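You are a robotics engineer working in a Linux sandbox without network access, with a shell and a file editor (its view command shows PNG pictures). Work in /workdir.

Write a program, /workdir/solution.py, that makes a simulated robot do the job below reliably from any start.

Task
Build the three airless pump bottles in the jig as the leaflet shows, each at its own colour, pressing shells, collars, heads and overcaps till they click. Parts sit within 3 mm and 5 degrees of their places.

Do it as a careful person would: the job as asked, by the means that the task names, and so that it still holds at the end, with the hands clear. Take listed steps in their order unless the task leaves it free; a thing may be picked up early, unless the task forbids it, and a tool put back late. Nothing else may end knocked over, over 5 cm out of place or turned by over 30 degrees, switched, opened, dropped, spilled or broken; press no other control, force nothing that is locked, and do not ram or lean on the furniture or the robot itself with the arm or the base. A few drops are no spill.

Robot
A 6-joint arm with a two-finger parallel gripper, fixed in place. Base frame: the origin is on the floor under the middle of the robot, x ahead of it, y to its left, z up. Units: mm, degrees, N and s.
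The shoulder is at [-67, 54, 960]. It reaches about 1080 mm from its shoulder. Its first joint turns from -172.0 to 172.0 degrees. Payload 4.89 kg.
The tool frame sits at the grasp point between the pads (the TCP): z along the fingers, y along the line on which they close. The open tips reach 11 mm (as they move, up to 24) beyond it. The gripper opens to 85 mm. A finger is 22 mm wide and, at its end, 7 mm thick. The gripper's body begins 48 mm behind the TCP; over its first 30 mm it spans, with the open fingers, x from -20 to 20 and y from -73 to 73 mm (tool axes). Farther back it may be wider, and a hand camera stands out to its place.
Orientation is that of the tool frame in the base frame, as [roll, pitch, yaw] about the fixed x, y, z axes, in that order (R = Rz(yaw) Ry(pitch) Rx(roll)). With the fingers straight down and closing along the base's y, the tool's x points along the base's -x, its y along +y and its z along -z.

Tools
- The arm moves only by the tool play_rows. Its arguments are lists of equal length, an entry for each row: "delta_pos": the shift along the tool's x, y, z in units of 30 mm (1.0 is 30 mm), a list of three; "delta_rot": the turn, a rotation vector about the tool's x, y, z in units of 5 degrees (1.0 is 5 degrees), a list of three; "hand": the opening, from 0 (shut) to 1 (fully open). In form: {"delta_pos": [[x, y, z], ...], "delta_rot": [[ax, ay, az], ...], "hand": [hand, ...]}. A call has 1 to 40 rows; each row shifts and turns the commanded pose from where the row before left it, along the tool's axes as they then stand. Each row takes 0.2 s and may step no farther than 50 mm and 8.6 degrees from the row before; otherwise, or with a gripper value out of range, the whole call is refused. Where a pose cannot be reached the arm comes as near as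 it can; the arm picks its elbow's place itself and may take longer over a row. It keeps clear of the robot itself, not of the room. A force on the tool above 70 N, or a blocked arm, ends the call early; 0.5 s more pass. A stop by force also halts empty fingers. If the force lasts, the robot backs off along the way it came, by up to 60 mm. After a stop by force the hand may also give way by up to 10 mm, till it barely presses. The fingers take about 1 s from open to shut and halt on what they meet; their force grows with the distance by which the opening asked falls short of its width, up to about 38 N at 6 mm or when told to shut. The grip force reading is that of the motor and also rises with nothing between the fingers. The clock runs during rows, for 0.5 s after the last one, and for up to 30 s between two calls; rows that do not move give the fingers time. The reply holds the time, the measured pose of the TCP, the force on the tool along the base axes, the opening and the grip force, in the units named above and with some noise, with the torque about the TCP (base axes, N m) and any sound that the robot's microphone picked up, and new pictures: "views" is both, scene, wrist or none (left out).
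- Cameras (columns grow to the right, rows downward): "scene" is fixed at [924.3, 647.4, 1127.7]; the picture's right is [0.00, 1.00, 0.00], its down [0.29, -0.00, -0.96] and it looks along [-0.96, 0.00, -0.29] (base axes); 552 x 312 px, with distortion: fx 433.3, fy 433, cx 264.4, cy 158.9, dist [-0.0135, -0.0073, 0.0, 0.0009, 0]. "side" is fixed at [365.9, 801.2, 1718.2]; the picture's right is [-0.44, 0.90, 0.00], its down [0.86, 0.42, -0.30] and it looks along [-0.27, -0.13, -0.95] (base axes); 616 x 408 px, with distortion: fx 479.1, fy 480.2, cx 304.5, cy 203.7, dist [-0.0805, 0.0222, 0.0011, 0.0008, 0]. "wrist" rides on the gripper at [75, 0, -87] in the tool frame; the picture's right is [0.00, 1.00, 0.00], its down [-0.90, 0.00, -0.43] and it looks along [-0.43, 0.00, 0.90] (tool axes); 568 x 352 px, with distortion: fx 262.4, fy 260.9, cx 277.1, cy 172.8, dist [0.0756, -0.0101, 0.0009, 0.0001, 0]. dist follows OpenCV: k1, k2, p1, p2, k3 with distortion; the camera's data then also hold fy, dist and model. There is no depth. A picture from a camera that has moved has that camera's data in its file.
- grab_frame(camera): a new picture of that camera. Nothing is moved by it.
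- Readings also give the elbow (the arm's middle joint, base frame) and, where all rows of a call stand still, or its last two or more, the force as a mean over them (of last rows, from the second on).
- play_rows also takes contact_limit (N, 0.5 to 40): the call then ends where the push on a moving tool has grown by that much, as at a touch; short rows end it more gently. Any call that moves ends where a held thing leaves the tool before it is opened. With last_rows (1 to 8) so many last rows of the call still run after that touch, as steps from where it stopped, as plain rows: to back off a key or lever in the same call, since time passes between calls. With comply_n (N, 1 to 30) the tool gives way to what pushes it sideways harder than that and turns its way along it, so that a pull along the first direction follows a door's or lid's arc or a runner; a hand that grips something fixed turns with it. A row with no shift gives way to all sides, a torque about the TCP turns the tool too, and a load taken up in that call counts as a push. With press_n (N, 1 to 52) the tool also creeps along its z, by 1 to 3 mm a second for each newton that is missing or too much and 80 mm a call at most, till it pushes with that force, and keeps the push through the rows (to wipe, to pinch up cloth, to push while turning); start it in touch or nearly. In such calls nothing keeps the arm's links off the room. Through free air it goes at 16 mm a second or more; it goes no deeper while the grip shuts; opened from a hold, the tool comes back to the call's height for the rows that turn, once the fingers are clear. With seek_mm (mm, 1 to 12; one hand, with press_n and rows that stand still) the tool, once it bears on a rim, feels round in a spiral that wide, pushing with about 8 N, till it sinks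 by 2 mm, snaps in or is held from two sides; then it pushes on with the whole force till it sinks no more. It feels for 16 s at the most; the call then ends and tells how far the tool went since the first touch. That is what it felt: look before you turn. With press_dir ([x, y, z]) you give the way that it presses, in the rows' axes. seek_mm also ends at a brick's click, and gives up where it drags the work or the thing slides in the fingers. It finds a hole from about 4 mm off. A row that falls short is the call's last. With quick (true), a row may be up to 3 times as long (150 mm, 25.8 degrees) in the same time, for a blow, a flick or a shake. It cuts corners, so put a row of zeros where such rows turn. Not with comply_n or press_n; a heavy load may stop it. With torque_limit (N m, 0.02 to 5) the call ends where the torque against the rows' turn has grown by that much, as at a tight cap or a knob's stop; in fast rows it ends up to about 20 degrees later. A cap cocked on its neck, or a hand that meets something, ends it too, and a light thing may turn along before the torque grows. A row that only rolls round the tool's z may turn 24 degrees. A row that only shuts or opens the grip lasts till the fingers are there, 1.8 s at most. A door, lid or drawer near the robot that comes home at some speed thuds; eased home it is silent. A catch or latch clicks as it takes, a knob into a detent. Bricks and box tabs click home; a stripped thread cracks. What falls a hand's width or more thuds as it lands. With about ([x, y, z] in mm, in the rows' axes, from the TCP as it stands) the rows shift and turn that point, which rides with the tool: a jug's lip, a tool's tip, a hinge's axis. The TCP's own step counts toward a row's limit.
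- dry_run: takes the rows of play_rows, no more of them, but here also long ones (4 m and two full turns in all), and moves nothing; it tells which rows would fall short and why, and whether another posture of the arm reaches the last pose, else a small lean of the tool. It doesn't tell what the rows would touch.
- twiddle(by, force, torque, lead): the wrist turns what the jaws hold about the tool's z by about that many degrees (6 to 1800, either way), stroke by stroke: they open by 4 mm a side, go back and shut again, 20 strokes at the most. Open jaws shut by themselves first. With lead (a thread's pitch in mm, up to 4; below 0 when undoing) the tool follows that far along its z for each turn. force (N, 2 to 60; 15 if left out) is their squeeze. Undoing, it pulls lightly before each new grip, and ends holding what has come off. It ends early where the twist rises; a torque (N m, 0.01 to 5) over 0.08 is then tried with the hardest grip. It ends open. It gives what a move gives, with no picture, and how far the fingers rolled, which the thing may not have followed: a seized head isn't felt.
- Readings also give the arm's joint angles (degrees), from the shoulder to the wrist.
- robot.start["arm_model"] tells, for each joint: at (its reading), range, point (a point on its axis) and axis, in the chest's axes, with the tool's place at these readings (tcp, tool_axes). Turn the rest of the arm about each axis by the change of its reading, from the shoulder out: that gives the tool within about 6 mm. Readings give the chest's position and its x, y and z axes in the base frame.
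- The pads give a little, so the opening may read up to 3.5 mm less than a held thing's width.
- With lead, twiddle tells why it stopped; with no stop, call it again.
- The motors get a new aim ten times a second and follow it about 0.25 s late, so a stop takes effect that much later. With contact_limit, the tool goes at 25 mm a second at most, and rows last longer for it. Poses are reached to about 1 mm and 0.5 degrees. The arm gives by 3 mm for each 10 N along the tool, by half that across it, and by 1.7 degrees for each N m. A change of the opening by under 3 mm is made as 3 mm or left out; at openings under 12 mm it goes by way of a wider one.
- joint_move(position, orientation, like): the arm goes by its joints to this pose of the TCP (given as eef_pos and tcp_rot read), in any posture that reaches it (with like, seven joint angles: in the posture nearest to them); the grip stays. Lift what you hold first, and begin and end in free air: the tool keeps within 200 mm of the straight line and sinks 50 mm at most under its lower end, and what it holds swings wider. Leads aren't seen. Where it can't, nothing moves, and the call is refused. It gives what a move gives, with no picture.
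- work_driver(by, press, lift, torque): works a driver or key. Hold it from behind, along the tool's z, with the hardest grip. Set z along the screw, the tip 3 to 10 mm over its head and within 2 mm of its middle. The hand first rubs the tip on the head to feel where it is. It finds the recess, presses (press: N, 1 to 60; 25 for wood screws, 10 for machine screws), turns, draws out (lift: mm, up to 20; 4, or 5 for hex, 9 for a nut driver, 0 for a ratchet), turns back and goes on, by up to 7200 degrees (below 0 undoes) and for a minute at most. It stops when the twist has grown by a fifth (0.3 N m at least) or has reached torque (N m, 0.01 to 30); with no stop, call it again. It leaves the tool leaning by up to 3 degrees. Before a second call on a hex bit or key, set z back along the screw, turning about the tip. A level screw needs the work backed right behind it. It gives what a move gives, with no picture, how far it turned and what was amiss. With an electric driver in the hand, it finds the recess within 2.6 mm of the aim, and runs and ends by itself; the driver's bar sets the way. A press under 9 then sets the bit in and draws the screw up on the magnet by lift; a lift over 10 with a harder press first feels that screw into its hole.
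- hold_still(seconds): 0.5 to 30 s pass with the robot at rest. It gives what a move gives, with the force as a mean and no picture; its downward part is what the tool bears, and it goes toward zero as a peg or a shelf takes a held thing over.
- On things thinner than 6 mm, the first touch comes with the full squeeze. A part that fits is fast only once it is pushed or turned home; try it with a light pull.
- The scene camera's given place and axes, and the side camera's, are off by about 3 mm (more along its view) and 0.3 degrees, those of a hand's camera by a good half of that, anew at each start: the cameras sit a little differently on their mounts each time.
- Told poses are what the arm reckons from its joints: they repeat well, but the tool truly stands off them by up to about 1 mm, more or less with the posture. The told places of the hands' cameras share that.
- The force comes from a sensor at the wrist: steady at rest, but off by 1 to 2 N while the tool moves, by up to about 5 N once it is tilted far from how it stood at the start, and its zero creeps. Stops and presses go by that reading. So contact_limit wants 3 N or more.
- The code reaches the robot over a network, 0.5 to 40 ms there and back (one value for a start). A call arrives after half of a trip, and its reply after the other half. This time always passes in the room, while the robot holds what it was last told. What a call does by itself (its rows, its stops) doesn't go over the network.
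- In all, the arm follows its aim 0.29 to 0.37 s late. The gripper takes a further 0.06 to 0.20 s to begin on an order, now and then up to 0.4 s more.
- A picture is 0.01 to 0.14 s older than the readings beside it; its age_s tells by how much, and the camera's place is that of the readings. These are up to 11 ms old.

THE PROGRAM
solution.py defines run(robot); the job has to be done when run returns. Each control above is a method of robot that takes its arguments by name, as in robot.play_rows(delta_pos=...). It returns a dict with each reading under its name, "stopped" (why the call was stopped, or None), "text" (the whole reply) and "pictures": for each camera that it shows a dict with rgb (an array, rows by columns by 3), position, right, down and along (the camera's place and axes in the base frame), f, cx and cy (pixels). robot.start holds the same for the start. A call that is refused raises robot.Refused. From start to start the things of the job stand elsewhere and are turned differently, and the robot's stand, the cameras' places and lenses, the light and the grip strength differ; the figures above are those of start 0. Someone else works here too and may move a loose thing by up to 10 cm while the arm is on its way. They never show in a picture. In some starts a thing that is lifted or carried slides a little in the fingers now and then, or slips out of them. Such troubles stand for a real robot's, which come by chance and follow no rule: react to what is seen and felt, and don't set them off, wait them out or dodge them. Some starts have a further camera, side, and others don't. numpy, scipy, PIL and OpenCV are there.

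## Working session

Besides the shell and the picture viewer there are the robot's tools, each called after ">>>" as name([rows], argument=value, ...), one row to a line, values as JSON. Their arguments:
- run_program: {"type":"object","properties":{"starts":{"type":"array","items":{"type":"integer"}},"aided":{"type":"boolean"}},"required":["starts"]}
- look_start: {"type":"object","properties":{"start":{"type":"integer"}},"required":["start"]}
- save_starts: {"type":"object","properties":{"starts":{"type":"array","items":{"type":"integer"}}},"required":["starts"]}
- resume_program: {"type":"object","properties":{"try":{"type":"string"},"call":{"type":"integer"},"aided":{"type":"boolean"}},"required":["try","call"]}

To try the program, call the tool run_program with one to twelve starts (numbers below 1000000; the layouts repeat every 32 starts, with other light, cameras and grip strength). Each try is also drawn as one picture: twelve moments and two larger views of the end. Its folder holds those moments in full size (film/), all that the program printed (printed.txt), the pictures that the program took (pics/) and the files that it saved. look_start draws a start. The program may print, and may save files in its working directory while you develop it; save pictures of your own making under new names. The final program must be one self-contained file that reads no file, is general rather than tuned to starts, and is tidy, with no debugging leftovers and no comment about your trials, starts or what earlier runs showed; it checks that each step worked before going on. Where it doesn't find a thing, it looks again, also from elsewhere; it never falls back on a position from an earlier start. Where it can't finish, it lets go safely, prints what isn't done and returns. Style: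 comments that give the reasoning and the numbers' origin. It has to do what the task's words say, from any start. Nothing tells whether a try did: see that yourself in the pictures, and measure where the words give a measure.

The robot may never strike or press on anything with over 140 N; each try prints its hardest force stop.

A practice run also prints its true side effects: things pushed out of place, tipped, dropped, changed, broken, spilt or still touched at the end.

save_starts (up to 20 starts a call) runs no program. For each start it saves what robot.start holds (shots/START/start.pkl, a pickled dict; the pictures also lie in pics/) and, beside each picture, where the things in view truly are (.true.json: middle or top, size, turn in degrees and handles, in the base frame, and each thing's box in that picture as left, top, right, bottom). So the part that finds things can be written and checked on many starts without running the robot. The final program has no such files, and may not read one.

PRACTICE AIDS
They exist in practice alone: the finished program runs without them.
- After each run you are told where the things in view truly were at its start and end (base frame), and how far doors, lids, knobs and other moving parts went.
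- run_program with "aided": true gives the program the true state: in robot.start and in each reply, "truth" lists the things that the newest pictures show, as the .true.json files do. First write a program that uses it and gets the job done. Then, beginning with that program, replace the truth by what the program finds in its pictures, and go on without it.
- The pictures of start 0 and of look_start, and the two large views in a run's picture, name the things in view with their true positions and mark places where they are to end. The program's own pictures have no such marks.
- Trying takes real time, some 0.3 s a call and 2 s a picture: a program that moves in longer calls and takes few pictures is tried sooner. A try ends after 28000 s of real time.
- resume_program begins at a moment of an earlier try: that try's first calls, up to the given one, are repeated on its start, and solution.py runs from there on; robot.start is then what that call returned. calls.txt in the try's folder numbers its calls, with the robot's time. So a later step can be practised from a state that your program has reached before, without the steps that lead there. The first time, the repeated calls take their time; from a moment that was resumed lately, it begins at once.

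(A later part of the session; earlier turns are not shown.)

```bash
cd /workdir && ls && ls dev src runs && wc -l src/*.py && cat solution.py && cat dev/build.sh && cat dev/dbg.py
```

```text
dev
pics
runs
shots
solution.py
src
start0
v
dev:
__pycache__
build.sh
core.py
crop1.py
data.py
dbg.py
draw.py
ed.py
grip.py
lib0.py
meas.py
meas2.py
mont.py
moves.py
par.sh
rl.py
t_cal.py
t_jig.py
t_map.py
t_parts.py
t_plan.py
t_rims.py
t_room.py
t_vote.py

runs:
005_start0
006_start0
007_start0
008_start0
009_start0
010_start0
011_start0
011_start25
012_start11
012_start25
013_start33
013_start34
013_start36
013_start41
013_start43
013_start48
013_start52
013_start57
013_start59
013_start61
014_start0

src:
a_base.py
b_view.py
c_parts.py
c_room.py
d_arm.py
e_grips.py
f_job.py
  205 src/a_base.py
  245 src/b_view.py
  242 src/c_parts.py
  258 src/c_room.py
  182 src/d_arm.py
  151 src/e_grips.py
  440 src/f_job.py
 1723 total
import sys
sys.path.insert(0,'/workdir/dev')
from dbg import run
#!/bin/bash
cd /workdir; cat src/[a-y]_*.py > dev/core.py
"""dev wrapper: traces the job into trace.txt and logs replies"""
import sys,pickle,time,traceback
import numpy as np
import core
from core import *
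from data import key_of
np.set_printoptions(precision=1,suppress=True,linewidth=200)
class Spy:
    def __init__(s,robot):
        s.r=robot; s.start=robot.start; s.Refused=robot.Refused; s.log=[]; s.T={}; s.t=0; s.n=0; s.note(robot.start)
    def note(s,o):
        s.t=o.get('time',s.t)
        if o.get('pictures'): s.T={key_of(t['name']):t for t in o.get('truth',[])}
        e={k:v for k,v in o.items() if k!='pictures'}
        e['pictures']={k:{a:b for a,b in p.items() if a!='rgb'} for k,p in (o.get('pictures') or {}).items()}
        s.log.append(e)
    def play_rows(s,**k):
        o=s.r.play_rows(**k); s.n+=1; s.note(o)
        h=[l for l in o['text'].split('\n') if l.startswith('heard')]
        if h or o['stopped']: say('      !',*h,o['stopped'] or '')
        return o
    def __getattr__(s,n): return getattr(s.r,n)
S=None; F=None; STATE={}
def say(*a): print('%4d %6.1f'%(S.n,S.t),*a,file=F,flush=True)
def vs(part):
    t=S.T.get(part.key)
    if not t: return ''
    x=' dnoz %.1f'%wrap(azimuth_of(part.nozzle)-t['yaw']+90) if part.nozzle is not None and part.axis[2]>.9 else ''
    return 'err %s dtilt %.1f%s'%(part.at(part.shape.length/2)-t['centre'],angle(part.axis,UP)-t['tilt'],x)
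def hook(cls,name,before=None,after=None):
    f=getattr(cls,name)
    def g(*a,**k):
        c=before(*a,**k) if before else None
        r=f(*a,**k)
        if after: after(c,r,*a,**k)
        return r
    setattr(cls,name,g)
def snap(job,tag):
    STATE[S.n,tag]=pickle.dumps(({k:v for k,v in job.__dict__.items() if k!='arm'}|{'held':job.arm.held},job.arm.aim,job.arm.opening,job.arm.clicks))
def install():
    oi=Trouble.__init__
    def ti(self,*a):
        oi(self,*a); say('TROUBLE',*a); print('%d %.0fs'%(S.n,S.t),str(a[0])[:90])
    Trouble.__init__=ti
    hook(Job,'learn_table',after=lambda c,r,j:say('table',j.room.jig.origin,'%.1f'%j.room.jig.yaw,np.round(j.mount,2),len(j.room.loose),'match',np.round(sorted(p.match for p in j.room.loose.values())[:3],2).tolist()))
    hook(Job,'feel_jig',after=lambda c,r,j:say('felt %.1f seen %.1f'%(r,j.room.jig.origin[2])))
    hook(Job,'survey',after=lambda c,r,j:say('survey',len(j.room.loose)+sum(j.done.values()),[(str(p),round(float(p.match),2)) for p in j.room.loose.values() if p.match<.45 or p.axis[2]<.99]))
    hook(Job,'advance',before=lambda j,k:(snap(j,'advance'),say('== advance',k[0][0],[c for _,c in k]))[0])
    hook(Job,'recover',before=lambda j,k:snap(j,'recover'))
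    hook(Room,'stray_colour',after=lambda c,r,*a:STATE.__setitem__('stray',r))
    hook(Job,'confirm',before=lambda j,k,v:(snap(j,'confirm'),j.room.loose[k])[1],after=lambda c,r,j,k,v:say('  confirm',r,'m %.2f'%r.match,'moved',r.middle-c.middle,'tilt %.0f'%angle(r.axis,UP),'stray %.0f'%STATE['stray'],vs(r),'' if r.nozzle is None else 'noz %.1f'%wrap(azimuth_of(r.nozzle)-j.room.jig.yaw+90)))
    def g(j,m,v): say('  grip lean %.0f cost %.1f/%.1f open %.0f'%(np.degrees(np.arctan2(m.held.axis[0],-m.held.axis[2])),m.pick.cost,m.put.cost,m.pick.opening),m.held.base)
    hook(Job,'grip',before=g,after=lambda c,r,j,m,v:say('  gripped w %.1f'%j.arm.width,'F',j.arm.force))
    hook(Job,'measure_held',before=lambda j,v:(snap(j,'held'),j.arm.held)[1],after=lambda c,r,j,v:say('  held shift',j.arm.held.middle-c.middle,'turn %.1f'%angle(j.arm.held.axis,c.axis),'m %.2f'%fit_edges(j.arm.held.carried(*j.arm.pose),[v],[],np.eye(3)*.01,np.eye(3)*.01,(1.5,)).match,vs(j.arm.held.carried(*j.arm.pose))))
    hook(Job,'measure_bottle',before=lambda j,c,v:j.room.bottles[c],after=lambda c,r,j,k,v:say('  bottle shift',j.room.bottles[k].base-c.base,'off pocket',j.room.bottles[k].base-j.room.jig.pocket(k),'m %.2f'%fit_edges(j.room.bottles[k],[v],j.room.solids([c.key])[1:]+(j.arm.held.carried(*j.arm.pose).solids() if j.arm.held else []),np.eye(3)*.01,np.eye(3)*.01,(1.5,)).match))
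    op=Job.push
    def push(j,floor):
        rec=[]; z=j.arm.force.copy(); c=j.arm.clicks
        try:
            for f,p in op(j,floor):
                rec.append('%.1f:%.0f%s'%(j.arm.p[2]-floor,f,'*'*(j.arm.clicks-c))); c=j.arm.clicks; side=(j.arm.force-z)[:2]; yield f,p
        finally: say('    push',' '.join(rec),side if rec else '')
    Job.push=push
    hook(Job,'press_home',before=lambda j,p,c:say('  press',p))
def start(robot):
    global S,F
    S=Spy(robot); F=open('trace.txt','w'); install(); return S
def dump():
    pickle.dump(S.log,open('log.pkl','wb')); pickle.dump(STATE,open('state.pkl','wb'))
def run(robot):
    s=start(robot)
    try: core.run(s)
    except Exception: print(traceback.format_exc()[-900:])
    finally: dump()
def resume(robot,folder,n,tag='advance'):
    s=start(robot); s.n=n; job=Job(s); d,aim,op,cl=pickle.loads(pickle.load(open(folder+'/state.pkl','rb'))[n,tag])
    job.arm.held=d.pop('held'); job.__dict__.update(d); job.arm.aim,job.arm.opening,job.arm.clicks=aim,op,cl
    return job
```

```bash
cd /workdir && cat src/f_job.py
```

```text
# --------------------------------------------------------------------------
# The job
# --------------------------------------------------------------------------

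# Views of the table: the target in the jig's frame, the camera's side and incline, its distance.
JIG_VIEWS = [((0, -10, 0), 0, 35, 260), ((0, -10, 0), -90, 40, 280), ((0, -10, 0), 180, 35, 260), ((0, -10, 0), -90, 0, 230)]
MAT_VIEWS = [((-290, -70, -20), 180, 15, 340), ((-110, -70, -20), 180, 20, 340), ((70, -70, -20), 180, 25, 340),
             ((250, -70, -20), 180, 30, 340), ((200, -140, -20), -90, 30, 360), ((-30, -140, -20), -90, 30, 360),
             ((-260, -140, -20), -90, 30, 360), ((-230, 20, -20), 0, 30, 340)]
OUTER_VIEWS = [((-400, 100, -20), -45, 25, 340), ((-480, -120, -20), 0, 25, 340), ((0, 90, -20), -90, 15, 300),
               ((330, 100, -20), -135, 25, 340), ((480, -120, -20), 180, 25, 340)]
GOOD_MATCH = 0.4        # a part that is there meets half of its edges or more, a wrong guess a third
GRIP_PUSH = 15.0        # parts begin to creep between the pads at about 25 N
HARDEST_PRESS = 58.0    # push fits take up to 45 N, and the robot stops at 70
MOST_ROUNDS = 8         # for one part; a slip takes two or three
NOZZLE_TOLERANCE = 1.7  # of the 5 degrees allowed; a picture tells it to about 1


class Job:
    def __init__(self, robot):
        self.arm, self.room, self.mount = Arm(robot), None, np.zeros(6)
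        self.surveys, self.unsure = 0, False
        self.done = {colour: 0 for colour in COLOURS}       # steps of the leaflet
        self.clicked, self.rounds, self.faults = set(), collections.Counter(), {}

    # ---- Moving and looking

    @property
    def joints(self):
        return np.delete(self.arm.reply["joint angles"], 2)

    def balls(self):
        if self.arm.held:
            return np.vstack([hand_balls(2 * self.arm.held.shape.radius), self.arm.held.balls()])
        return hand_balls(self.arm.opening)

    def go(self, pose, opening=None):
        """The empty hand passes above the tallest part (88 mm), wherever that may have been put.
        A held part travels as low as is clear, so that it has not far to fall."""
        self.arm.opening = self.arm.opening if opening is None else opening
        level = self.room.jig.mat_z + (50 if self.arm.held else 105)
        rows = route(self.arm.aim, pose, self.balls(), self.room.solids(), level)
        if rows is None:
            raise Trouble("no clear way")
        self.arm.follow(rows)

    def picture(self):
        view = self.arm.picture()
        view.correct(self.mount)
        return view

    def look(self, target, side, incline, distance):
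        """A view of the target from as near that side (in the jig's frame) as there is room for."""
        wish = self.room.jig.R @ (heading(side) * np.sin(np.radians(incline)) + UP * np.cos(np.radians(incline)))
        solids = self.room.solids()
        poses = (pose for farther in (0, 60, 120) for pose in viewpoints(target, wish, distance + farther, self.joints)[:60]
                 if clearance([pose], hand_balls(FULL_OPENING), solids, spare=12) >= 1)
        for pose in itertools.islice(poses, 6):
            if route(self.arm.aim, pose, hand_balls(FULL_OPENING), solids, self.room.jig.mat_z + 105):
                self.go(pose, FULL_OPENING)
                return self.picture()
        raise Trouble("no place to look from")

    def look_round(self, places, shift=0):
        views = []
        for target, *how in places:
            with contextlib.suppress(Trouble):
                views.append(self.look(self.room.jig.to_base(np.add(target, shift)), *how))
        return views

    # ---- Learning the table

    def find_jig(self):
        """A fixed camera tells on which side of the robot the purple parts lie; the hand looks there,
        from well above the table.  It does not sweep the room, whose walls it cannot see."""
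        for name in ("scene", "side"):
            if name in self.arm.robot.start["pictures"]:
                fixed = View(self.arm.robot.start["pictures"][name])
                rays = fixed.rays(np.argwhere(fixed.colour["purple"] > 0.8)[:, ::-1])
                rays = rays[rays[:, 2] < -0.1]
                # A table to work at is about 180 mm below the shoulder.
                parts_at = np.median(fixed.position + rays * (HUB[2] - 180 - fixed.position[2]) / rays[:, 2:], axis=0)
                for off, reach in ((0, 690), (-15, 690), (15, 690), (-15, 560), (15, 560), (-30, 560), (30, 560)):
                    azimuth = azimuth_of(parts_at - HUB) + off
                    pose = HUB + heading(azimuth) * reach + 100 * UP, tool_down(azimuth + 180, -10)
                    rows = route(self.arm.aim, pose, self.balls(), [], HUB[2] + 80)
                    if rows:
                        self.arm.follow(rows)
                        view = self.picture()
                        if spot_jig(view):
                            return view
        raise Trouble("the jig is not to be seen")

    def learn_table(self):
        """Finds the jig, calibrates the camera on it and finds the parts.  Pictures leave the jig's
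        height unsure by 2 mm, so it is felt once the way down to it is known to be free."""
        views = [self.find_jig()]
        self.room = Room(locate_jig(views))
        for place in JIG_VIEWS:
            views += self.look_round([place])
            self.room = Room(fit_jig(locate_jig(views), views)[0])
        views += self.look_round(MAT_VIEWS)
        jig, self.mount, share = fit_jig(self.room.jig, views)
        if share < 0.8:
            raise Trouble("the jig's edges do not fit")
        self.room = Room(jig)
        self.room.measure(views)
        self.find_parts(views)
        jig, self.mount, _ = fit_jig(jig, views, touched=self.feel_jig())
        rough, self.room = self.room, Room(jig)
        self.room.measure(views)
        self.room.loose = rough.loose
        for key, part in rough.loose.items():
            self.room.loose[key] = self.room.refine(part, views)

    def feel_jig(self):
        """The height of the jig's top, midway between two pockets on the robot's side."""
        jig = self.room.jig
        spot = min(jig.to_base([[-40, 0, 0], [40, 0, 0]]), key=lambda spot: np.linalg.norm(spot - HUB))
        pose = plan_touch(spot, 0.0, self.room.solids(), self.joints)
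        self.go(backed(pose, 40), 0.0)
        self.arm.line(*backed(pose, 4), rest=2)
        for force, _ in self.push(pose[0][2] - 6):
            if force > 8:
                break
        felt = spot[2] + self.arm.p[2] - pose[0][2]
        self.arm.line(*backed(pose, 40))
        if abs(felt - spot[2]) > 4:
            raise Trouble("the jig's top is not where it was seen")
        return felt

    def find_parts(self, views):
        """Finds all parts that are not built in.  One that was being fitted may be on its bottle."""
        room = self.room
        room.loose = {}
        for colour in COLOURS:
            kinds = STEPS[self.done[colour]:]
            room.search(views, colour, kinds)
            if kinds and (kinds[0], colour) not in room.loose:
                seat = room.seat(kinds[0], colour)
                heights = np.arange(0, engagement(*seat.key) + 1, 4.0)
                part = max((room.refine(Part(*seat.key, seat.at(z), UP), views) for z in heights), key=lambda part: part.match)
                if part.match > GOOD_MATCH:
                    room.loose[part.key] = part

    def survey(self):
        """Looks over the table anew, each time from slightly other places, and beyond the mat
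        if something is missing."""
        self.surveys += 1
        shift = 30 * heading(100 * self.surveys)
        views = self.look_round(MAT_VIEWS + JIG_VIEWS[1:2], shift)
        known = dict(self.room.loose)
        self.find_parts(views)
        if len(self.room.loose) + sum(self.done.values()) < len(STEPS) * len(COLOURS):
            self.room.loose = {**known, **self.room.loose}
            self.find_parts(views + self.look_round(OUTER_VIEWS, shift))

    def confirm(self, key, views):
        """The part as the newest views show it.  Something may have been moved meanwhile."""
        part = self.room.refine(self.room.loose[key], views)
        if part.match < GOOD_MATCH:
            raise Trouble("the %s is not where it was" % part)
        self.room.loose[key] = part
        if self.room.stray_colour(views[-1], part.middle) > 120:
            raise Trouble("something has moved near the %s" % part)
        if part.kind == "head" and part.axis[2] > 0.9:
            # A collar's shine can look like a nozzle, so on a bottle only one in front of its own wall counts.
            facing = 65 if self.room.on_bottle(part) else 180
            part.nozzle = find_nozzle(part, views[0], self.room.solids([key])[1:], facing)
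        return part

    # ---- Handling parts

    def push(self, floor):
        """Lowers the TCP step by step, to that height at the most, and yields the force and the
        step's progress each time.  The arm gives 0.55 mm a newton, so 2.5 mm add under 5 N."""
        arm, zero, progress = self.arm, self.arm.force[2], 0.0
        while arm.p[2] > floor + 0.2:
            before = arm.p[2]
            arm.line(arm.aim[0] - UP * min(2.5 + progress / 2, max(before - floor, 2.5)))
            progress = before - arm.p[2]
            yield arm.force[2] - zero, progress

    def unload(self):
        self.arm.line(np.r_[self.arm.aim[0][:2], self.arm.p[2]], rest=1)

    def grip(self, move, view):
        """Looks once more from just above, then closes on the part."""
        arm, pick = self.arm, move.pick
        self.go(backed(pick.pose, HOVER), pick.opening)
        part = self.confirm(pick.part.key, [view, self.picture()])
        pose = pose_for(move.held, part, pick.pose[1])
        if (angle(part.axis, pick.part.axis) > 12 or np.linalg.norm(part.middle - pick.part.middle) > 6
                or grip_clearance(pose, part, pick.opening, self.room.solids([part.key], part.colour)) < 0.5):
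            raise Trouble("the %s lies otherwise than planned" % part)
        arm.line(*backed(pose, 35))
        arm.line(*pose, step=5, contact_limit=10)
        arm.settle(pose[0])
        arm.set_opening(0.0)
        if abs(arm.width - 2 * part.shape.radius) > 3.5:
            arm.set_opening(pick.opening)
            raise Trouble("the fingers missed the %s" % part)
        # The fingers have brought its axis into their middle plane.
        held = self.room.loose.pop(part.key).relative_to(*arm.pose)
        self.arm.held = held.moved([0, -held.middle[1], 0], np.degrees(np.cross(held.axis, unit(held.axis * [1, 0, 1]))))

    def let_go(self, opening):
        """Opens, notes where the part is and rises clear of it."""
        arm, part = self.arm, self.arm.held.carried(*self.arm.pose)
        sticks = self.room.on_bottle(part) and part.kind != "foot"
        self.room.loose[part.key], self.arm.held = part if sticks else self.room.rested(part), None
        arm.set_opening(opening)
        arm.line(*backed(arm.aim, 20), step=10)
        arm.line(*backed(arm.aim, HOVER - 20))

    def measure_held(self, view):
        """Where the part truly is in the fingers.  It can slide between the pads and turn about
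        the line on which they close; where it no longer fits, such changes are tried."""
        R, part = self.arm.R, self.arm.held.carried(*self.arm.pose)
        fit = fit_edges(part, [view], [], R * [1.2, 1, 0.6], R * [0.3, 0.7, 0.3], (3, 2, 1.5, 1.5))
        starts = [part.moved(R @ [x, 0, z], R[:, 1] * spin) for x, z, spin in grid([-4, 0, 4], [0, 4, 9], [-10, 0, 10])]
        slid = max((fit_edges(start, [view], [], R * [3, 1, 3], R * [0.3, 6, 0.3]) for start in starts),
                   key=lambda fit: fit.match)
        fit = slid if slid.match > fit.match + 0.08 else fit
        if fit.match < 0.3:
            raise Trouble("the %s is not to be made out in the fingers" % part)
        self.arm.held = fit.relative_to(*self.arm.pose)

    def measure_bottle(self, colour, view):
        """A bottle has 1.3 mm of play in its pocket; finds where its top is now."""
        bottle = self.room.bottles[colour]
        others = self.room.solids([bottle.key])[1:] + (self.arm.held.carried(*self.arm.pose).solids() if self.arm.held else [])
        fit = fit_edges(bottle, [view], others, np.diag([1.5, 1.5, 0.2]), np.eye(3) * 0.3)
        if fit.match < 0.25:
            raise Trouble("the %s bottle is not where it was" % colour)
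        self.room.bottles[colour] = bottle.moved((fit.top - bottle.top) * [1, 1, 0])

    def hover_over(self, goal, height, put):
        """Brings the held part that far above the goal, and looks how it sits in the fingers."""
        self.go(pose_for(self.arm.held, goal.moved(height * UP), put.pose[1]))
        view = self.picture()
        self.measure_held(view)
        return view

    def come_down(self, goal, height, put):
        """Lowers the part to that far above the goal, and gives the pose that reaches the goal."""
        arm, pose = self.arm, pose_for(self.arm.held, goal, put.pose[1])
        arm.line(pose[0] + height * UP, pose[1], step=12)
        arm.settle(goal.base + height * UP - arm.R @ self.arm.held.base, within=0.3)
        return pose

    def put_down(self, put):
        """Sets the held part on the mat, by feel from 12 mm up in case it has slid."""
        self.go(pose_for(self.arm.held, put.part.moved(30 * UP), put.pose[1]))
        pose = self.come_down(put.part, 12, put)
        for force, _ in self.push(pose[0][2] - 8):
            if force > 3:
                break
        self.unload()
        self.let_go(put.opening)

    def insert(self, put):
        """Leads the held part into its place and lets it go.  Where it bears on the rim instead,
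        it is lifted, measured again and tried a little to the side."""
        arm, (kind, colour) = self.arm, self.arm.held.key
        depth, above = engagement(kind, colour), LET_GO_ABOVE.get(kind, 0.0)
        for nudge in ([0, 0], [0, 0], [1.3, 0], [-1.3, 0], [0, 1.3], [0, -1.3]):
            view = self.hover_over(self.room.seat(kind, colour), depth + PEEK, put)
            if colour in self.room.bottles:
                self.measure_bottle(colour, view)
            goal = self.room.seat(kind, colour).moved(arm.R[:, :2] @ nudge * [1, 1, 0] + above * UP)
            solids = self.room.solids(working_on=colour)
            if grip_clearance(pose_for(self.arm.held, goal, put.pose[1]), goal, put.opening, solids) < 0:
                raise Trouble("the %s has slid too far in the fingers" % goal)
            pose = self.come_down(goal, depth - above + 3, put)
            for force, _ in self.push(pose[0][2] - 3 * (above == 0)):
                if force > GRIP_PUSH:
                    break
            sunk = pose[0][2] + depth - above - arm.p[2]
            self.unload()
            if sunk > 2.7:
                return self.let_go(put.opening)
            arm.line(*backed(arm.aim, 15), step=5)
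        raise Trouble("the %s does not go in" % self.arm.held)

    def press_home(self, part, clicks_before):
        """Presses with the fingertips till the part has clicked, if it is one that does,
        and goes no farther; the height at which the tips stop must be that of its seat.
        They are apart on a shell's rim and beside a collar's stem, else shut."""
        arm, room = self.arm, self.room
        seat = room.seat(*part.key)
        seat = seat.moved((part.top - seat.top) * [1, 1, 0])
        opening, below_top = {"shell": (23.0, 0), "collar": (13.0, 10)}.get(part.kind, (0.0, 0))
        pose = plan_touch(seat.top - below_top * UP, opening, room.solids([part.key], part.colour), self.joints)
        proud = max(part.base[2] - seat.base[2], 0)
        self.go(backed(pose, proud + 35), opening)
        arm.line(*backed(pose, proud + 5), step=12)
        arm.settle(backed(pose, proud + 5)[0], within=0.6)
        for force, progress in self.push(pose[0][2] - 5):
            if arm.clicks > clicks_before or part.kind in ("foot", "refill"):
                self.clicked.add(part.key)
            at_rest = arm.p[2] < pose[0][2] + 2 and force > 15 and progress < 0.4
            if force > HARDEST_PRESS or (at_rest and part.key in self.clicked):
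                break
        off = arm.p[2] - pose[0][2]
        self.unload()
        arm.line(*backed(pose, HOVER + max(off, 0)), step=20)
        room.loose[part.key] = seat.moved(max(off - 2, 0) * UP)
        # Under the press, fingertips and parts give by up to 2 mm.
        if not -3.5 < off < 1.8:
            raise Trouble("the %s stands %.1f mm off its seat" % (part, off))
        if part.key not in self.clicked:
            # One that is at its seat after a second hardest press has clicked unheard.
            self.clicked.add(part.key)
            raise Trouble("the %s has not clicked" % part)

    def twist_nozzle(self, colour):
        """Looks at a head on its bottle, and turns it towards the labels if it is off."""
        key, arm, room = ("head", colour), self.arm, self.room
        for side in (-90, 0, 180, 90):
            view = self.look(room.loose[key].top, side, 35, 160)
            head = self.confirm(key, [view])
            if head.nozzle is not None:
                break
        else:
            raise Trouble("the %s's nozzle is not to be seen" % head)
        off = wrap(room.jig.yaw - 90 - azimuth_of(head.nozzle))
        if abs(off) < NOZZLE_TOLERANCE + 0.3 * self.rounds[key]:
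            return False
        spin = np.clip(off, -60, 60) * UP
        move = plan_move(head, head.moved(np.zeros(3), spin), room.solids([key], colour), self.joints)
        if not move:
            raise Trouble("no room to turn the %s" % head)
        self.grip(move, view)
        turned = self.arm.held.carried(*arm.aim).moved(np.zeros(3), spin)
        arm.line(turned.base - turn(spin) @ arm.aim[1] @ self.arm.held.base, turn(spin) @ arm.aim[1], step=5, rest=1)
        self.let_go(move.put.opening)
        return True

    # ---- The order of the work

    def choose(self, keys):
        """The part to take next and its planner: one of these that can be fitted, else one that
        can be put where that is possible, else a neighbour that is in their way."""
        room = self.room
        wanted = [room.loose[key] for key in keys if key in room.loose]
        gaps = {part: min(np.linalg.norm(part.middle - other.middle) for other in wanted)
                for part in room.loose.values() if wanted and part not in wanted}
        neighbours = sorted((part for part in gaps if gaps[part] < 130), key=gaps.get)
        for parts, planner in ((wanted, plan_fitting), (wanted, plan_parking), (neighbours, plan_parking)):
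            for part in parts:
                if room.on_bottle(part) or planner(room, part, self.joints):
                    return part, planner
        self.rounds.update(keys)
        raise Trouble("no way to grip it" if wanted else "it is not to be seen")

    def advance(self, keys):
        """Handles one part: as a rule, from the table till it is home in its bottle."""
        arm, room = self.arm, self.room
        part, planner = self.choose(keys)
        self.rounds.update([part.key] if part.key in keys else keys)
        clicks = arm.clicks
        view = self.look(part.middle, -90, 0, 190)
        part = self.confirm(part.key, [view])
        if not room.on_bottle(part):
            move = planner(room, part, self.joints)
            if not move:
                return
            self.grip(move, view)
            arm.line(*backed(arm.aim, 30), step=10)
            if planner is plan_parking:
                self.hover_over(move.put.part, 30, move.put)
                return self.put_down(move.put)
            self.insert(move.put)
            part = self.confirm(part.key, [self.picture()])
            if not room.on_bottle(part):
                raise Trouble("the %s did not stay in its place" % part)
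        self.press_home(part, clicks)
        if part.kind == "head" and self.twist_nozzle(part.colour):
            return
        floor = np.r_[room.loose.pop(part.key).top[:2], room.jig.pocket(part.colour)[2]]
        room.bottles[part.colour] = Part("built " + part.kind, part.colour, floor, UP)
        self.done[part.colour] += 1

    def free_hand(self):
        """Rises out of whatever went wrong, and sets down a part that is still in the fingers."""
        arm = self.arm
        if joints_for(*backed(arm.aim, 40)) is not None:
            arm.line(*backed(arm.aim, 40), step=10)
        if self.arm.held:
            put = plan_putting_down(self.room, self.arm.held, arm.pose, self.joints)
            if not put:
                raise Trouble("no place to put the %s down" % self.arm.held)
            self.put_down(put)

    def build(self):
        """Each step is done for all bottles before the next.  After any trouble the table is
        looked over anew; a bottle whose part has had its rounds is left as it is."""
        for step, kind in enumerate(STEPS):
            while True:
                keys = [(kind, colour) for colour in COLOURS if self.done[colour] == step]
                keys = sorted((key for key in keys if self.rounds[key] < MOST_ROUNDS), key=self.rounds.__getitem__)
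                if not keys:
                    break
                try:
                    if self.unsure:
                        self.recover(keys)
                    self.advance(keys)
                except Trouble as trouble:
                    self.unsure = True
                    self.faults.update({key: trouble for key in keys})

    def recover(self, keys):
        try:
            self.free_hand()
            self.survey()
        except Trouble:
            self.rounds.update(keys)
            raise
        self.unsure = False

    def finish(self):
        """Takes the hand clear and gives what is left undone."""
        self.free_hand()
        self.look(self.room.jig.to_base([0, 0, 60]), -90, 30, 320)
        return ["the %s bottle lacks its %s and what follows (%s)"
                % (colour, STEPS[step], self.faults.get((STEPS[step], colour), "too many tries"))
                for colour, step in self.done.items() if step < len(STEPS)]


def run(robot):
    job = Job(robot)
    try:
        job.learn_table()
        job.build()
        undone = job.finish()
    except Trouble as trouble:
        undone = [str(trouble)]
    print("Not done: " + "; ".join(undone) if undone else "All three bottles are built.")
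```

```bash
cd /workdir && cat src/a_base.py src/b_view.py
```

```text
"""Builds the three airless pump bottles in their jig.

The leaflet's steps are taken in order: feet, shells, refills, collars, heads
(nozzles to the labels' side), overcaps.  All places come from the wrist camera,
which is first calibrated on the jig.  Every part is looked at before it is
gripped and again in the fingers, and is pressed home with the fingertips.

Units: mm, degrees, N; base frame unless said otherwise.
"""
import collections
import contextlib
import functools
import itertools

import cv2
import numpy as np
from scipy import ndimage
from scipy.optimize import least_squares, linear_sum_assignment, minimize
from scipy.spatial import cKDTree
from scipy.spatial.transform import Rotation

UP = np.array([0.0, 0.0, 1.0])
COLOURS = ("pink", "teal", "purple")
STEPS = ("foot", "shell", "refill", "collar", "head", "overcap")

# The jig, measured in close pictures.  Its frame: origin at the middle pocket on
# the top face, x from pink to purple, y away from the labels.
POCKET_X = {"pink": -80.0, "teal": 0.0, "purple": 80.0}
POCKET_RADIUS, POCKET_DEPTH = 19.3, 8.0
JIG_X, JIG_Y, JIG_HEIGHT = (-118.0, 118.0), (-44.0, 30.0), 20.0
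LABEL_X, LABEL_Y = (-24.0, 24.0), (-40.0, -25.0)
MAT_THICKNESS = 8.0


class Trouble(Exception):
    """A step did not go as expected; the job looks again and plans anew."""


# --------------------------------------------------------------------------
# Geometry and kinematics
# --------------------------------------------------------------------------

def unit(v):
    v = np.asarray(v, float)
    return v / np.maximum(np.linalg.norm(v, axis=-1, keepdims=True), 1e-9)


def turn(rotvec):
    """Rotation matrix of a rotation vector in degrees."""
    return Rotation.from_rotvec(np.asarray(rotvec, float), degrees=True).as_matrix()


def turn_between(A, B):
    """Rotation vector (degrees, base axes) that takes orientation A to B."""
    return Rotation.from_matrix(B @ A.T).as_rotvec(degrees=True)


def angle(a, b):
    return np.degrees(np.arccos(np.clip(unit(a) @ unit(b), -1, 1)))


def heading(azimuth):
    a = np.radians(azimuth)
    return np.stack([np.cos(a), np.sin(a), 0 * a], -1)


def azimuth_of(v):
    return np.degrees(np.arctan2(v[1], v[0]))


def wrap(a):
    return (a + 180) % 360 - 180


def frame(axis):
    """Orientations (..., 3, 3) whose z is axis; the identity for UP."""
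    z = unit(axis)
    y = unit(np.cross(z, np.where(np.abs(z[..., 2:]) > 0.8, [1.0, 0, 0], UP)))
    return np.stack([np.cross(y, z), y, z], -1)


def tool_down(azimuth, lean=0.0):
    """Tool orientation with the camera's side towards azimuth.  The fingers point
    down and, with a positive lean (camera on top), towards that azimuth."""
    h, t = heading(azimuth), np.radians(lean)
    x, z = h * np.cos(t) + UP * np.sin(t), h * np.sin(t) - UP * np.cos(t)
    return np.column_stack([x, np.cross(z, x), z])


def grid(*axes):
    return np.stack(np.meshgrid(*axes, indexing="ij"), -1).reshape(-1, len(axes)).astype(float)


def ring(radius, z, count):
    """Points of a level circle, and its tangents."""
    spokes = heading(np.arange(count) * 360.0 / count)
    return radius * spokes + z * UP, np.cross(UP, spokes)


class Solid:
    """A box, or a cylinder along its z.  margin: the least distance to keep from it,
    which is as large as its place is unsure."""

    def __init__(self, origin, R, low, high, margin, is_round=False):
        low, high = np.array(low, float), np.array(high, float)
        self.middle, self.half, self.R = origin + R @ (low + high) / 2, np.abs(high - low) / 2, R
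        self.margin, self.is_round = margin, is_round
        self.top = self.middle[2] + np.abs(R[2]) @ self.half

    def corners(self):
        """Points that span it; so many for a large box that a picture of a bit of it holds some."""
        if self.is_round:
            local = np.vstack([ring(self.half[0], z, 24)[0] for z in (-self.half[2], self.half[2])])
        else:
            local = grid(*[np.linspace(-half, half, 2 + int(half / 10)) for half in self.half])
        return local @ self.R.T + self.middle

    def distance(self, points):
        local = np.abs((points - self.middle) @ self.R)
        out = local - self.half
        if self.is_round:
            out = np.c_[np.hypot(local[:, 0], local[:, 1]) - self.half[0], out[:, 2]]
        return np.linalg.norm(np.maximum(out, 0), axis=1) + np.minimum(out.max(1), 0)

    def hides(self, points, eye):
        """Whether it stands between the points and the eye; its own surface does not."""
        start, way, half = (points - self.middle) @ self.R, (eye - points) @ self.R + 1e-9, self.half - 0.8
        ends = np.stack([(-half - start) / way, (half - start) / way])
        enter, leave = np.maximum(ends.min(0).max(1), 0), np.minimum(ends.max(0).min(1), 1)
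        if self.is_round:
            a, b = (way[:, :2] ** 2).sum(1), (way[:, :2] * start[:, :2]).sum(1)
            root = np.sqrt(np.maximum(b * b - a * ((start[:, :2] ** 2).sum(1) - half[0] ** 2), 0))
            enter, leave = np.maximum(enter, (-b - root) / a), np.minimum(leave, (-b + root) / a)
        return enter < leave


# Link lengths as robot.start["arm_model"] gives them.
HUB = np.array([60.0, 0.0, 960.0])
UPPER_ARM, FOREARM, SIDE_OFFSET, WRIST_LINK, HAND_LENGTH = 425.0, 392.0, 134.0, 100.0, 242.0
# Its ranges less a margin; the elbow stays bent, as a straight arm tracks badly.
JOINT_LOW = np.array([-165.0, -85.0, 18.0, -55.0, 20.0, -168.0])
JOINT_HIGH = np.array([165.0, 105.0, 150.0, 225.0, 160.0, 168.0])


def joints_for(p, R, slack=0.0):
    """The six joint angles (elbow up) for a pose of the TCP, or None.  slack widens the ranges."""
    z = R[:, 2]
    wrist = p - HAND_LENGTH * z - HUB
    reach = np.hypot(wrist[0], wrist[1])
    if reach < 2 * SIDE_OFFSET:
        return None
    base = np.arctan2(wrist[1], wrist[0]) - np.arcsin(SIDE_OFFSET / reach)
    out = np.array([np.cos(base), np.sin(base), 0.0])
    side = np.array([-out[1], out[0], 0.0])
    link = unit(np.cross(z, side))
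    x, height = (wrist - WRIST_LINK * link) @ out, wrist[2] - WRIST_LINK * link[2]
    bend = (x * x + height * height - UPPER_ARM ** 2 - FOREARM ** 2) / (2 * UPPER_ARM * FOREARM)
    if abs(bend) > 1:
        return None
    elbow = np.arccos(bend)
    shoulder = np.arctan2(x, height) - np.arctan2(FOREARM * np.sin(elbow), UPPER_ARM + FOREARM * bend)
    q = np.degrees([base, shoulder, elbow, shoulder + elbow + np.arctan2(link[2], link @ out),
                    np.arccos(np.clip(z @ side, -1, 1)),
                    np.arctan2(R[:, 0] @ np.cross(link, z), -R[:, 0] @ link)])
    return q if np.all((q >= JOINT_LOW - slack) & (q <= JOINT_HIGH + slack)) else None


def arm_at(q):
    """Pose of the TCP at these joint angles, and the arm's corners from the elbow on."""
    base, shoulder, elbow, pitch, swing, roll = np.radians(q)
    out = np.array([np.cos(base), np.sin(base), 0.0])
    side = np.array([-out[1], out[0], 0.0])
    elbow_at = HUB + UPPER_ARM * (out * np.sin(shoulder) + UP * np.cos(shoulder))
    forearm_end = elbow_at + FOREARM * (out * np.sin(shoulder + elbow) + UP * np.cos(shoulder + elbow))
    link = out * np.cos(pitch - shoulder - elbow) + UP * np.sin(pitch - shoulder - elbow)
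    knuckle = forearm_end + SIDE_OFFSET * side
    wrist = knuckle + WRIST_LINK * link
    z = side * np.cos(swing) + np.cross(side, link) * np.sin(swing)
    x = -link * np.cos(roll) + np.cross(link, z) * np.sin(roll)
    R = np.column_stack([x, np.cross(z, x), z])
    return wrist + HAND_LENGTH * z, R, np.array([elbow_at, forearm_end, knuckle, wrist])


FULL_OPENING = 85.0
CAMERA_AT = np.array([75.0, 0.0, -87.0])
CAMERA_ALONG = unit([-0.43, 0.0, 0.90])


def tip_reach(opening):
    """How far the fingertips stand beyond the TCP.  They swing on 57.5 mm links:
    11 mm when open and 24 mm when shut, as touches on the mat bear out."""
    return np.sqrt(57.5 ** 2 - (opening / 2 - 5.5) ** 2) - 33.0


def finger_boxes(opening):
    """Each finger as boxes (low corner, high corner) in the tool frame: the pad, the
    joint behind it, and the links up to the palm."""
    y, tip = opening / 2, tip_reach(opening)
    one = [((-11, y, tip - 38), (11, y + 7.5, tip)),
           ((-14, y, tip - 46), (14, y + 17, tip - 38)),
           ((-20, y, tip - 66), (20, y + 31, tip - 45)),
           ((-20, 0, -92), (20, max(y + 28, 60), -50))]
    boxes = np.array(one, float)
    return np.concatenate([boxes, boxes * [1, -1, 1]])


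# --------------------------------------------------------------------------
# Pictures
# --------------------------------------------------------------------------

# Hue of each colour in the plane (log R/G, log B/G) about grey, and its spread.
HUES = {"pink": (8.0, 24.0), "teal": (183.0, 28.0), "purple": (58.0, 24.0)}


def ramp(x, low, high):
    return np.clip((x - low) / (high - low), 0, 1)


def sample(image, uv):
    """Bilinear values at pixel places (..., 2); zero outside the picture."""
    flat = np.ascontiguousarray(uv, np.float32).reshape(-1, 2)
    rows = np.concatenate([flat, np.zeros((-len(flat) % 256, 2), np.float32)]).reshape(-1, 256, 2)
    values = cv2.remap(image, rows, None, cv2.INTER_LINEAR)
    return values.reshape((-1,) + image.shape[2:])[:len(flat)].reshape(uv.shape[:-1] + image.shape[2:])


class View:
    """A picture with its camera, and what each pixel's colour says."""

    def __init__(self, picture, hand=None):
        """hand: the TCP's position, orientation and opening, for a wrist picture."""
        rgb = np.asarray(picture["rgb"], np.float32)
        self.shape = rgb.shape[:2]
        self.f = np.array([picture["f"], picture.get("fy", picture["f"])], np.float32)
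        self.centre = np.array([picture["cx"], picture["cy"]], np.float32)
        self.dist = np.asarray(picture.get("dist", np.zeros(5)), np.float32)
        self.told = (np.asarray(picture["position"], float),
                     np.array([picture["right"], picture["down"], picture["along"]], float))
        self.hand = hand
        self.correct(np.zeros(6))

        self.clear = np.ones(self.shape, np.float32)      # 0 where the fingers hide the room
        self.clear[[0, 1, -2, -1]] = self.clear[:, [0, 1, -2, -1]] = 0
        self.fingers = []
        if hand is not None:
            p, R, opening = hand
            self.fingers = [Solid(p, R, low, high, 0) for low, high in finger_boxes(opening)[[0, 1, 2, 4, 5, 6]]]
            self.clear[self.outline([finger.corners() for finger in self.fingers], grow=3)] = 0

        # Most of any picture is mat, table or floor, so its median is the light's grey.
        smooth = cv2.GaussianBlur(rgb, (0, 0), 0.7)
        log = np.log(smooth + 12)
        tint = log[..., [0, 2]] - log[..., 1:2]
        plain = (self.clear > 0) & (smooth[..., 1] > 30) & (np.abs(tint).max(2) < 0.45)
        grey = np.median(tint[plain], axis=0) if plain.any() else np.zeros(2, np.float32)
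        tint -= grey
        hue, strength = np.degrees(np.arctan2(tint[..., 1], tint[..., 0])), np.hypot(tint[..., 0], tint[..., 1])
        self.colour = {name: (ramp(strength, 0.10, 0.24) * ramp(-np.abs(wrap(hue - at)), -spread - 6, -spread + 4))
                       .astype(np.float32) for name, (at, spread) in HUES.items()}
        self.light = smooth.mean(2)
        # Edges are sought in brightness and, counted more, in colour: shadows have none.
        r, g, b = np.moveaxis(cv2.GaussianBlur(rgb, (0, 0), 0.5) * np.exp([-grey[0], 0, -grey[1]]), 2, 0)
        self.shades = np.dstack([(r + g + b) / 3, 1.5 * (r - g), 1.5 * (b - g)]).astype(np.float32)

    def correct(self, error):
        """Applies the mount's error: a shift and a turn, both in the camera's axes."""
        position, axes = self.told
        self.position, self.axes = position + error[:3] @ axes, turn(error[3:]).T @ axes

    def project(self, points):
        local = (points - self.position.astype(points.dtype)) @ self.axes.T.astype(points.dtype)
        depth = np.maximum(local[..., 2], 1.0)
        x, y = np.clip(local[..., 0] / depth, -1.6, 1.6), np.clip(local[..., 1] / depth, -1.6, 1.6)
        k1, k2, p1, p2 = self.dist[:4]
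        r2 = np.minimum(x * x + y * y, 2.0)
        scale = 1 + r2 * (k1 + k2 * r2) + 2 * (p1 * y + p2 * x)
        return np.stack([x * scale + p2 * r2, y * scale + p1 * r2], -1) * self.f + self.centre

    def rays(self, uv):
        K = np.array([[self.f[0], 0, self.centre[0]], [0, self.f[1], self.centre[1]], [0, 0, 1]])
        xy = cv2.undistortPoints(np.asarray(uv, float).reshape(-1, 1, 2), K, self.dist)[:, 0]
        return unit(np.c_[xy, np.ones(len(xy))] @ self.axes)

    def frames(self, points):
        uv = self.project(points)
        return ((uv > 4) & (uv < np.array(self.shape[::-1]) - 5)).all(1)

    def sees(self, points):
        return sample(self.clear, self.project(np.asarray(points, float))) > 0.99

    def outline(self, solids, grow=0):
        """Mask of the pixels that convex solids, given by their corners, cover."""
        mask = np.zeros(self.shape, np.uint8)
        for corners in solids:
            local = (corners - self.position) @ self.axes.T
            corners = corners[np.abs(local[:, :2]).max(1) < 1.6 * local[:, 2]]
            if len(corners):
                hull = cv2.convexHull(np.round(self.project(corners) * 16).astype(np.int32))
                cv2.fillConvexPoly(mask, hull, 1, shift=4)
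        if grow:
            disc = cv2.getStructuringElement(cv2.MORPH_ELLIPSE, (2 * abs(grow) + 1,) * 2)
            mask = (cv2.dilate if grow > 0 else cv2.erode)(mask, disc)
        return mask > 0

    def find_edges(self, points, tangents, reach):
        """Looks across each model edge, up to reach pixels either way, for the picture's.
        Gives the pixel found, the normal, how far off it lies, and its weight (0 to 1)."""
        uv = self.project(points)
        along = unit(self.project(points + 0.2 * tangents) - uv)
        normal = np.c_[-along[:, 1], along[:, 0]]
        steps = np.arange(-np.ceil(2 * reach) - 3, np.ceil(2 * reach) + 4) / 2
        line = uv[:, None] + steps[:, None] * normal[:, None]
        shades = sum(sample(self.shades, line + k * along[:, None]) for k in (-1, 0, 1)) / 3
        slope = np.linalg.norm(shades[:, 2:] - shades[:, :-2], axis=2)
        # Grain and shading grow with brightness, so a dark part's faint edges count too.
        level = 3.0 + 0.04 * shades[:, 2:-2, 0]
        before, here, after = slope[:, :-2], slope[:, 1:-1], slope[:, 2:]
        steps = steps[2:-2]
        merit = np.sqrt(here / level) * np.exp(-(steps / reach) ** 2) * ((here >= before) & (here > after))
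        pick = np.arange(len(uv)), merit.argmax(1)
        a, b, c = before[pick], here[pick], after[pick]
        off = steps[pick[1]] + np.clip(0.25 * (a - c) / np.minimum(a - 2 * b + c, -1e-6), -0.25, 0.25)
        weight = ramp(b / level[pick], 0.6, 2.0) * (merit[pick] > 0)
        return uv + off[:, None] * normal, normal, off, weight


# --------------------------------------------------------------------------
# The jig
# --------------------------------------------------------------------------

def rectangle(xs, ys, spacing=3.0):
    """Points along the sides of a level rectangle, and their tangents."""
    corners = np.array([[xs[0], ys[0], 0], [xs[1], ys[0], 0], [xs[1], ys[1], 0], [xs[0], ys[1], 0]])
    points, tangents = [], []
    for a, b in zip(corners, np.roll(corners, -1, 0)):
        at = np.arange(spacing, np.linalg.norm(b - a) - spacing / 2, spacing)
        points.append(a + at[:, None] * unit(b - a))
        tangents.append(np.tile(unit(b - a), (len(at), 1)))
    return np.vstack(points), np.vstack(tangents)


class Jig:
    def __init__(self, origin, yaw):
        self.origin, self.yaw, self.R = np.array(origin, float), yaw, turn([0, 0, yaw])
        self.mat_z = self.origin[2] - JIG_HEIGHT

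    def to_base(self, local):
        return np.asarray(local, float) @ self.R.T + self.origin

    def to_local(self, points):
        return (points - self.origin) @ self.R

    def pocket(self, colour):
        return self.to_base([POCKET_X[colour], 0, -POCKET_DEPTH])

    def corners(self):
        return self.to_base(grid(JIG_X, JIG_Y, (-JIG_HEIGHT, 0)))

    def label(self, colour):
        return self.to_base(grid(LABEL_X, LABEL_Y, [0]) + [POCKET_X[colour], 0, 0])

    @staticmethod
    def edges():
        """The printed labels and the top's outline; a pocket's rim is bevelled and blurs."""
        sides = [rectangle(JIG_X, JIG_Y, 5.0)] + [rectangle(np.add(LABEL_X, x), LABEL_Y) for x in POCKET_X.values()]
        return np.vstack([s[0] for s in sides]), np.vstack([s[1] for s in sides])

    def likeness(self, view):
        """0 to 1: three labels in their colours on a bare plate that is brighter than the mat."""
        score = 1.0
        for name, x in POCKET_X.items():
            patch = self.to_base(grid(x + np.linspace(-21, 21, 15), np.linspace(-38, -27, 4), [0]))
            score = min(score, sample(view.colour[name], view.project(patch)).mean() / 0.6)
        plate = self.to_base(grid([-110, -44, -36, 36, 44, 110], np.linspace(-36, 22, 8), [0]))
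        around = self.to_base(np.vstack([grid(np.linspace(-110, 110, 12), [-62, 44], [0])]))
        plate, around = view.project(plate), view.project(around)
        coloured = sample(sum(view.colour.values()), plate).mean()
        contrast = np.median(sample(view.light, plate)) / (np.median(sample(view.light, around)) + 1)
        return score * (1 - ramp(coloured, 0.15, 0.4)) * ramp(contrast, 1.1, 1.5)


def spot_jig(view):
    """The jig in one picture, or None: three labels in an evenly spaced row.  Their known
    spacing gives the distance, so the leaflet's small drawings of it come out too far away."""
    slopes = []
    for name in COLOURS:
        mask = cv2.morphologyEx((view.colour[name] > 0.5).astype(np.uint8), cv2.MORPH_CLOSE, np.ones((3, 3)))
        _, _, stats, middles = cv2.connectedComponentsWithStats(mask)
        middles = middles[1:][stats[1:, cv2.CC_STAT_AREA] >= 20]
        if not len(middles):
            return None
        rays = view.rays(middles)
        rays = rays[rays[:, 2] < -0.25]
        slopes.append(rays / -rays[:, 2:])
    best, best_score = None, 0.5
    for pink, teal, purple in itertools.product(*slopes):
        drop = (POCKET_X["purple"] - POCKET_X["pink"]) / max(np.linalg.norm(purple - pink), 1e-6)
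        below_shoulder = HUB[2] - (view.position[2] - drop)
        if 0 < below_shoulder < 450 and np.linalg.norm(teal - (pink + purple) / 2) * drop < 7:
            yaw = azimuth_of(purple - pink)
            jig = Jig(view.position + teal * drop - heading(yaw + 90) * np.mean(LABEL_Y), yaw)
            score = jig.likeness(view)
            if score > best_score:
                best, best_score = jig, score
    return best


def fit_jig(jig, views, touched=None):
    """Fits the jig's edges in all views, and the camera's mount with them; touched is the
    height of its top, once felt.  Gives the jig, the mount's error and the share of edges met."""
    points, tangents = Jig.edges()
    x = np.r_[jig.origin, jig.yaw, np.zeros(6)]
    # The mount is told to be off by about 2 mm and 0.2 degrees.
    mount_sd = np.repeat([2.0, 0.2], 3)

    def place(x):
        for view in views:
            view.correct(x[4:])
        return Jig(x[:3], x[3])

    for reach in (5, 4, 3, 2, 2, 1.5, 1.5):
        jig, found = place(x), []
        for view in views:
            uv, normal, off, weight = view.find_edges(jig.to_base(points), tangents @ jig.R.T, reach)
            weight *= view.sees(jig.to_base(points))
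            found.append((uv, normal, weight / np.hypot(1, 3 * off / reach), weight * (np.abs(off) < 1)))

        def misfit(x):
            world = place(x).to_base(points)
            return np.concatenate([weight * ((view.project(world) - uv) * normal).sum(1)
                                   for view, (uv, normal, weight, _) in zip(views, found)]
                                  + [x[4:] / mount_sd * 0.5, [0 if touched is None else 8 * (x[2] - touched)]])

        x = least_squares(misfit, x, x_scale="jac", max_nfev=6).x
    jig = place(x)
    seen = sum(view.sees(jig.to_base(points)).sum() for view in views)
    return jig, x[4:], sum(met.sum() for *_, met in found) / max(seen, 1)



def locate_jig(views):
    """The jig from all views that show it, or None.  Each tells its direction well and its
    distance poorly, so their lines of sight are crossed."""
    spots = [(view, jig) for view in views for jig in [spot_jig(view)] if jig]
    if not spots:
        return None
    rays = unit([jig.origin - view.position for view, jig in spots])
    trust = np.eye(3) - 0.99 * rays[:, :, None] * rays[:, None]
    origin = np.linalg.solve(trust.sum(0), sum(t @ jig.origin for t, (_, jig) in zip(trust, spots)))
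    return Jig(origin, azimuth_of(sum(jig.R[:, 0] for _, jig in spots)))
```

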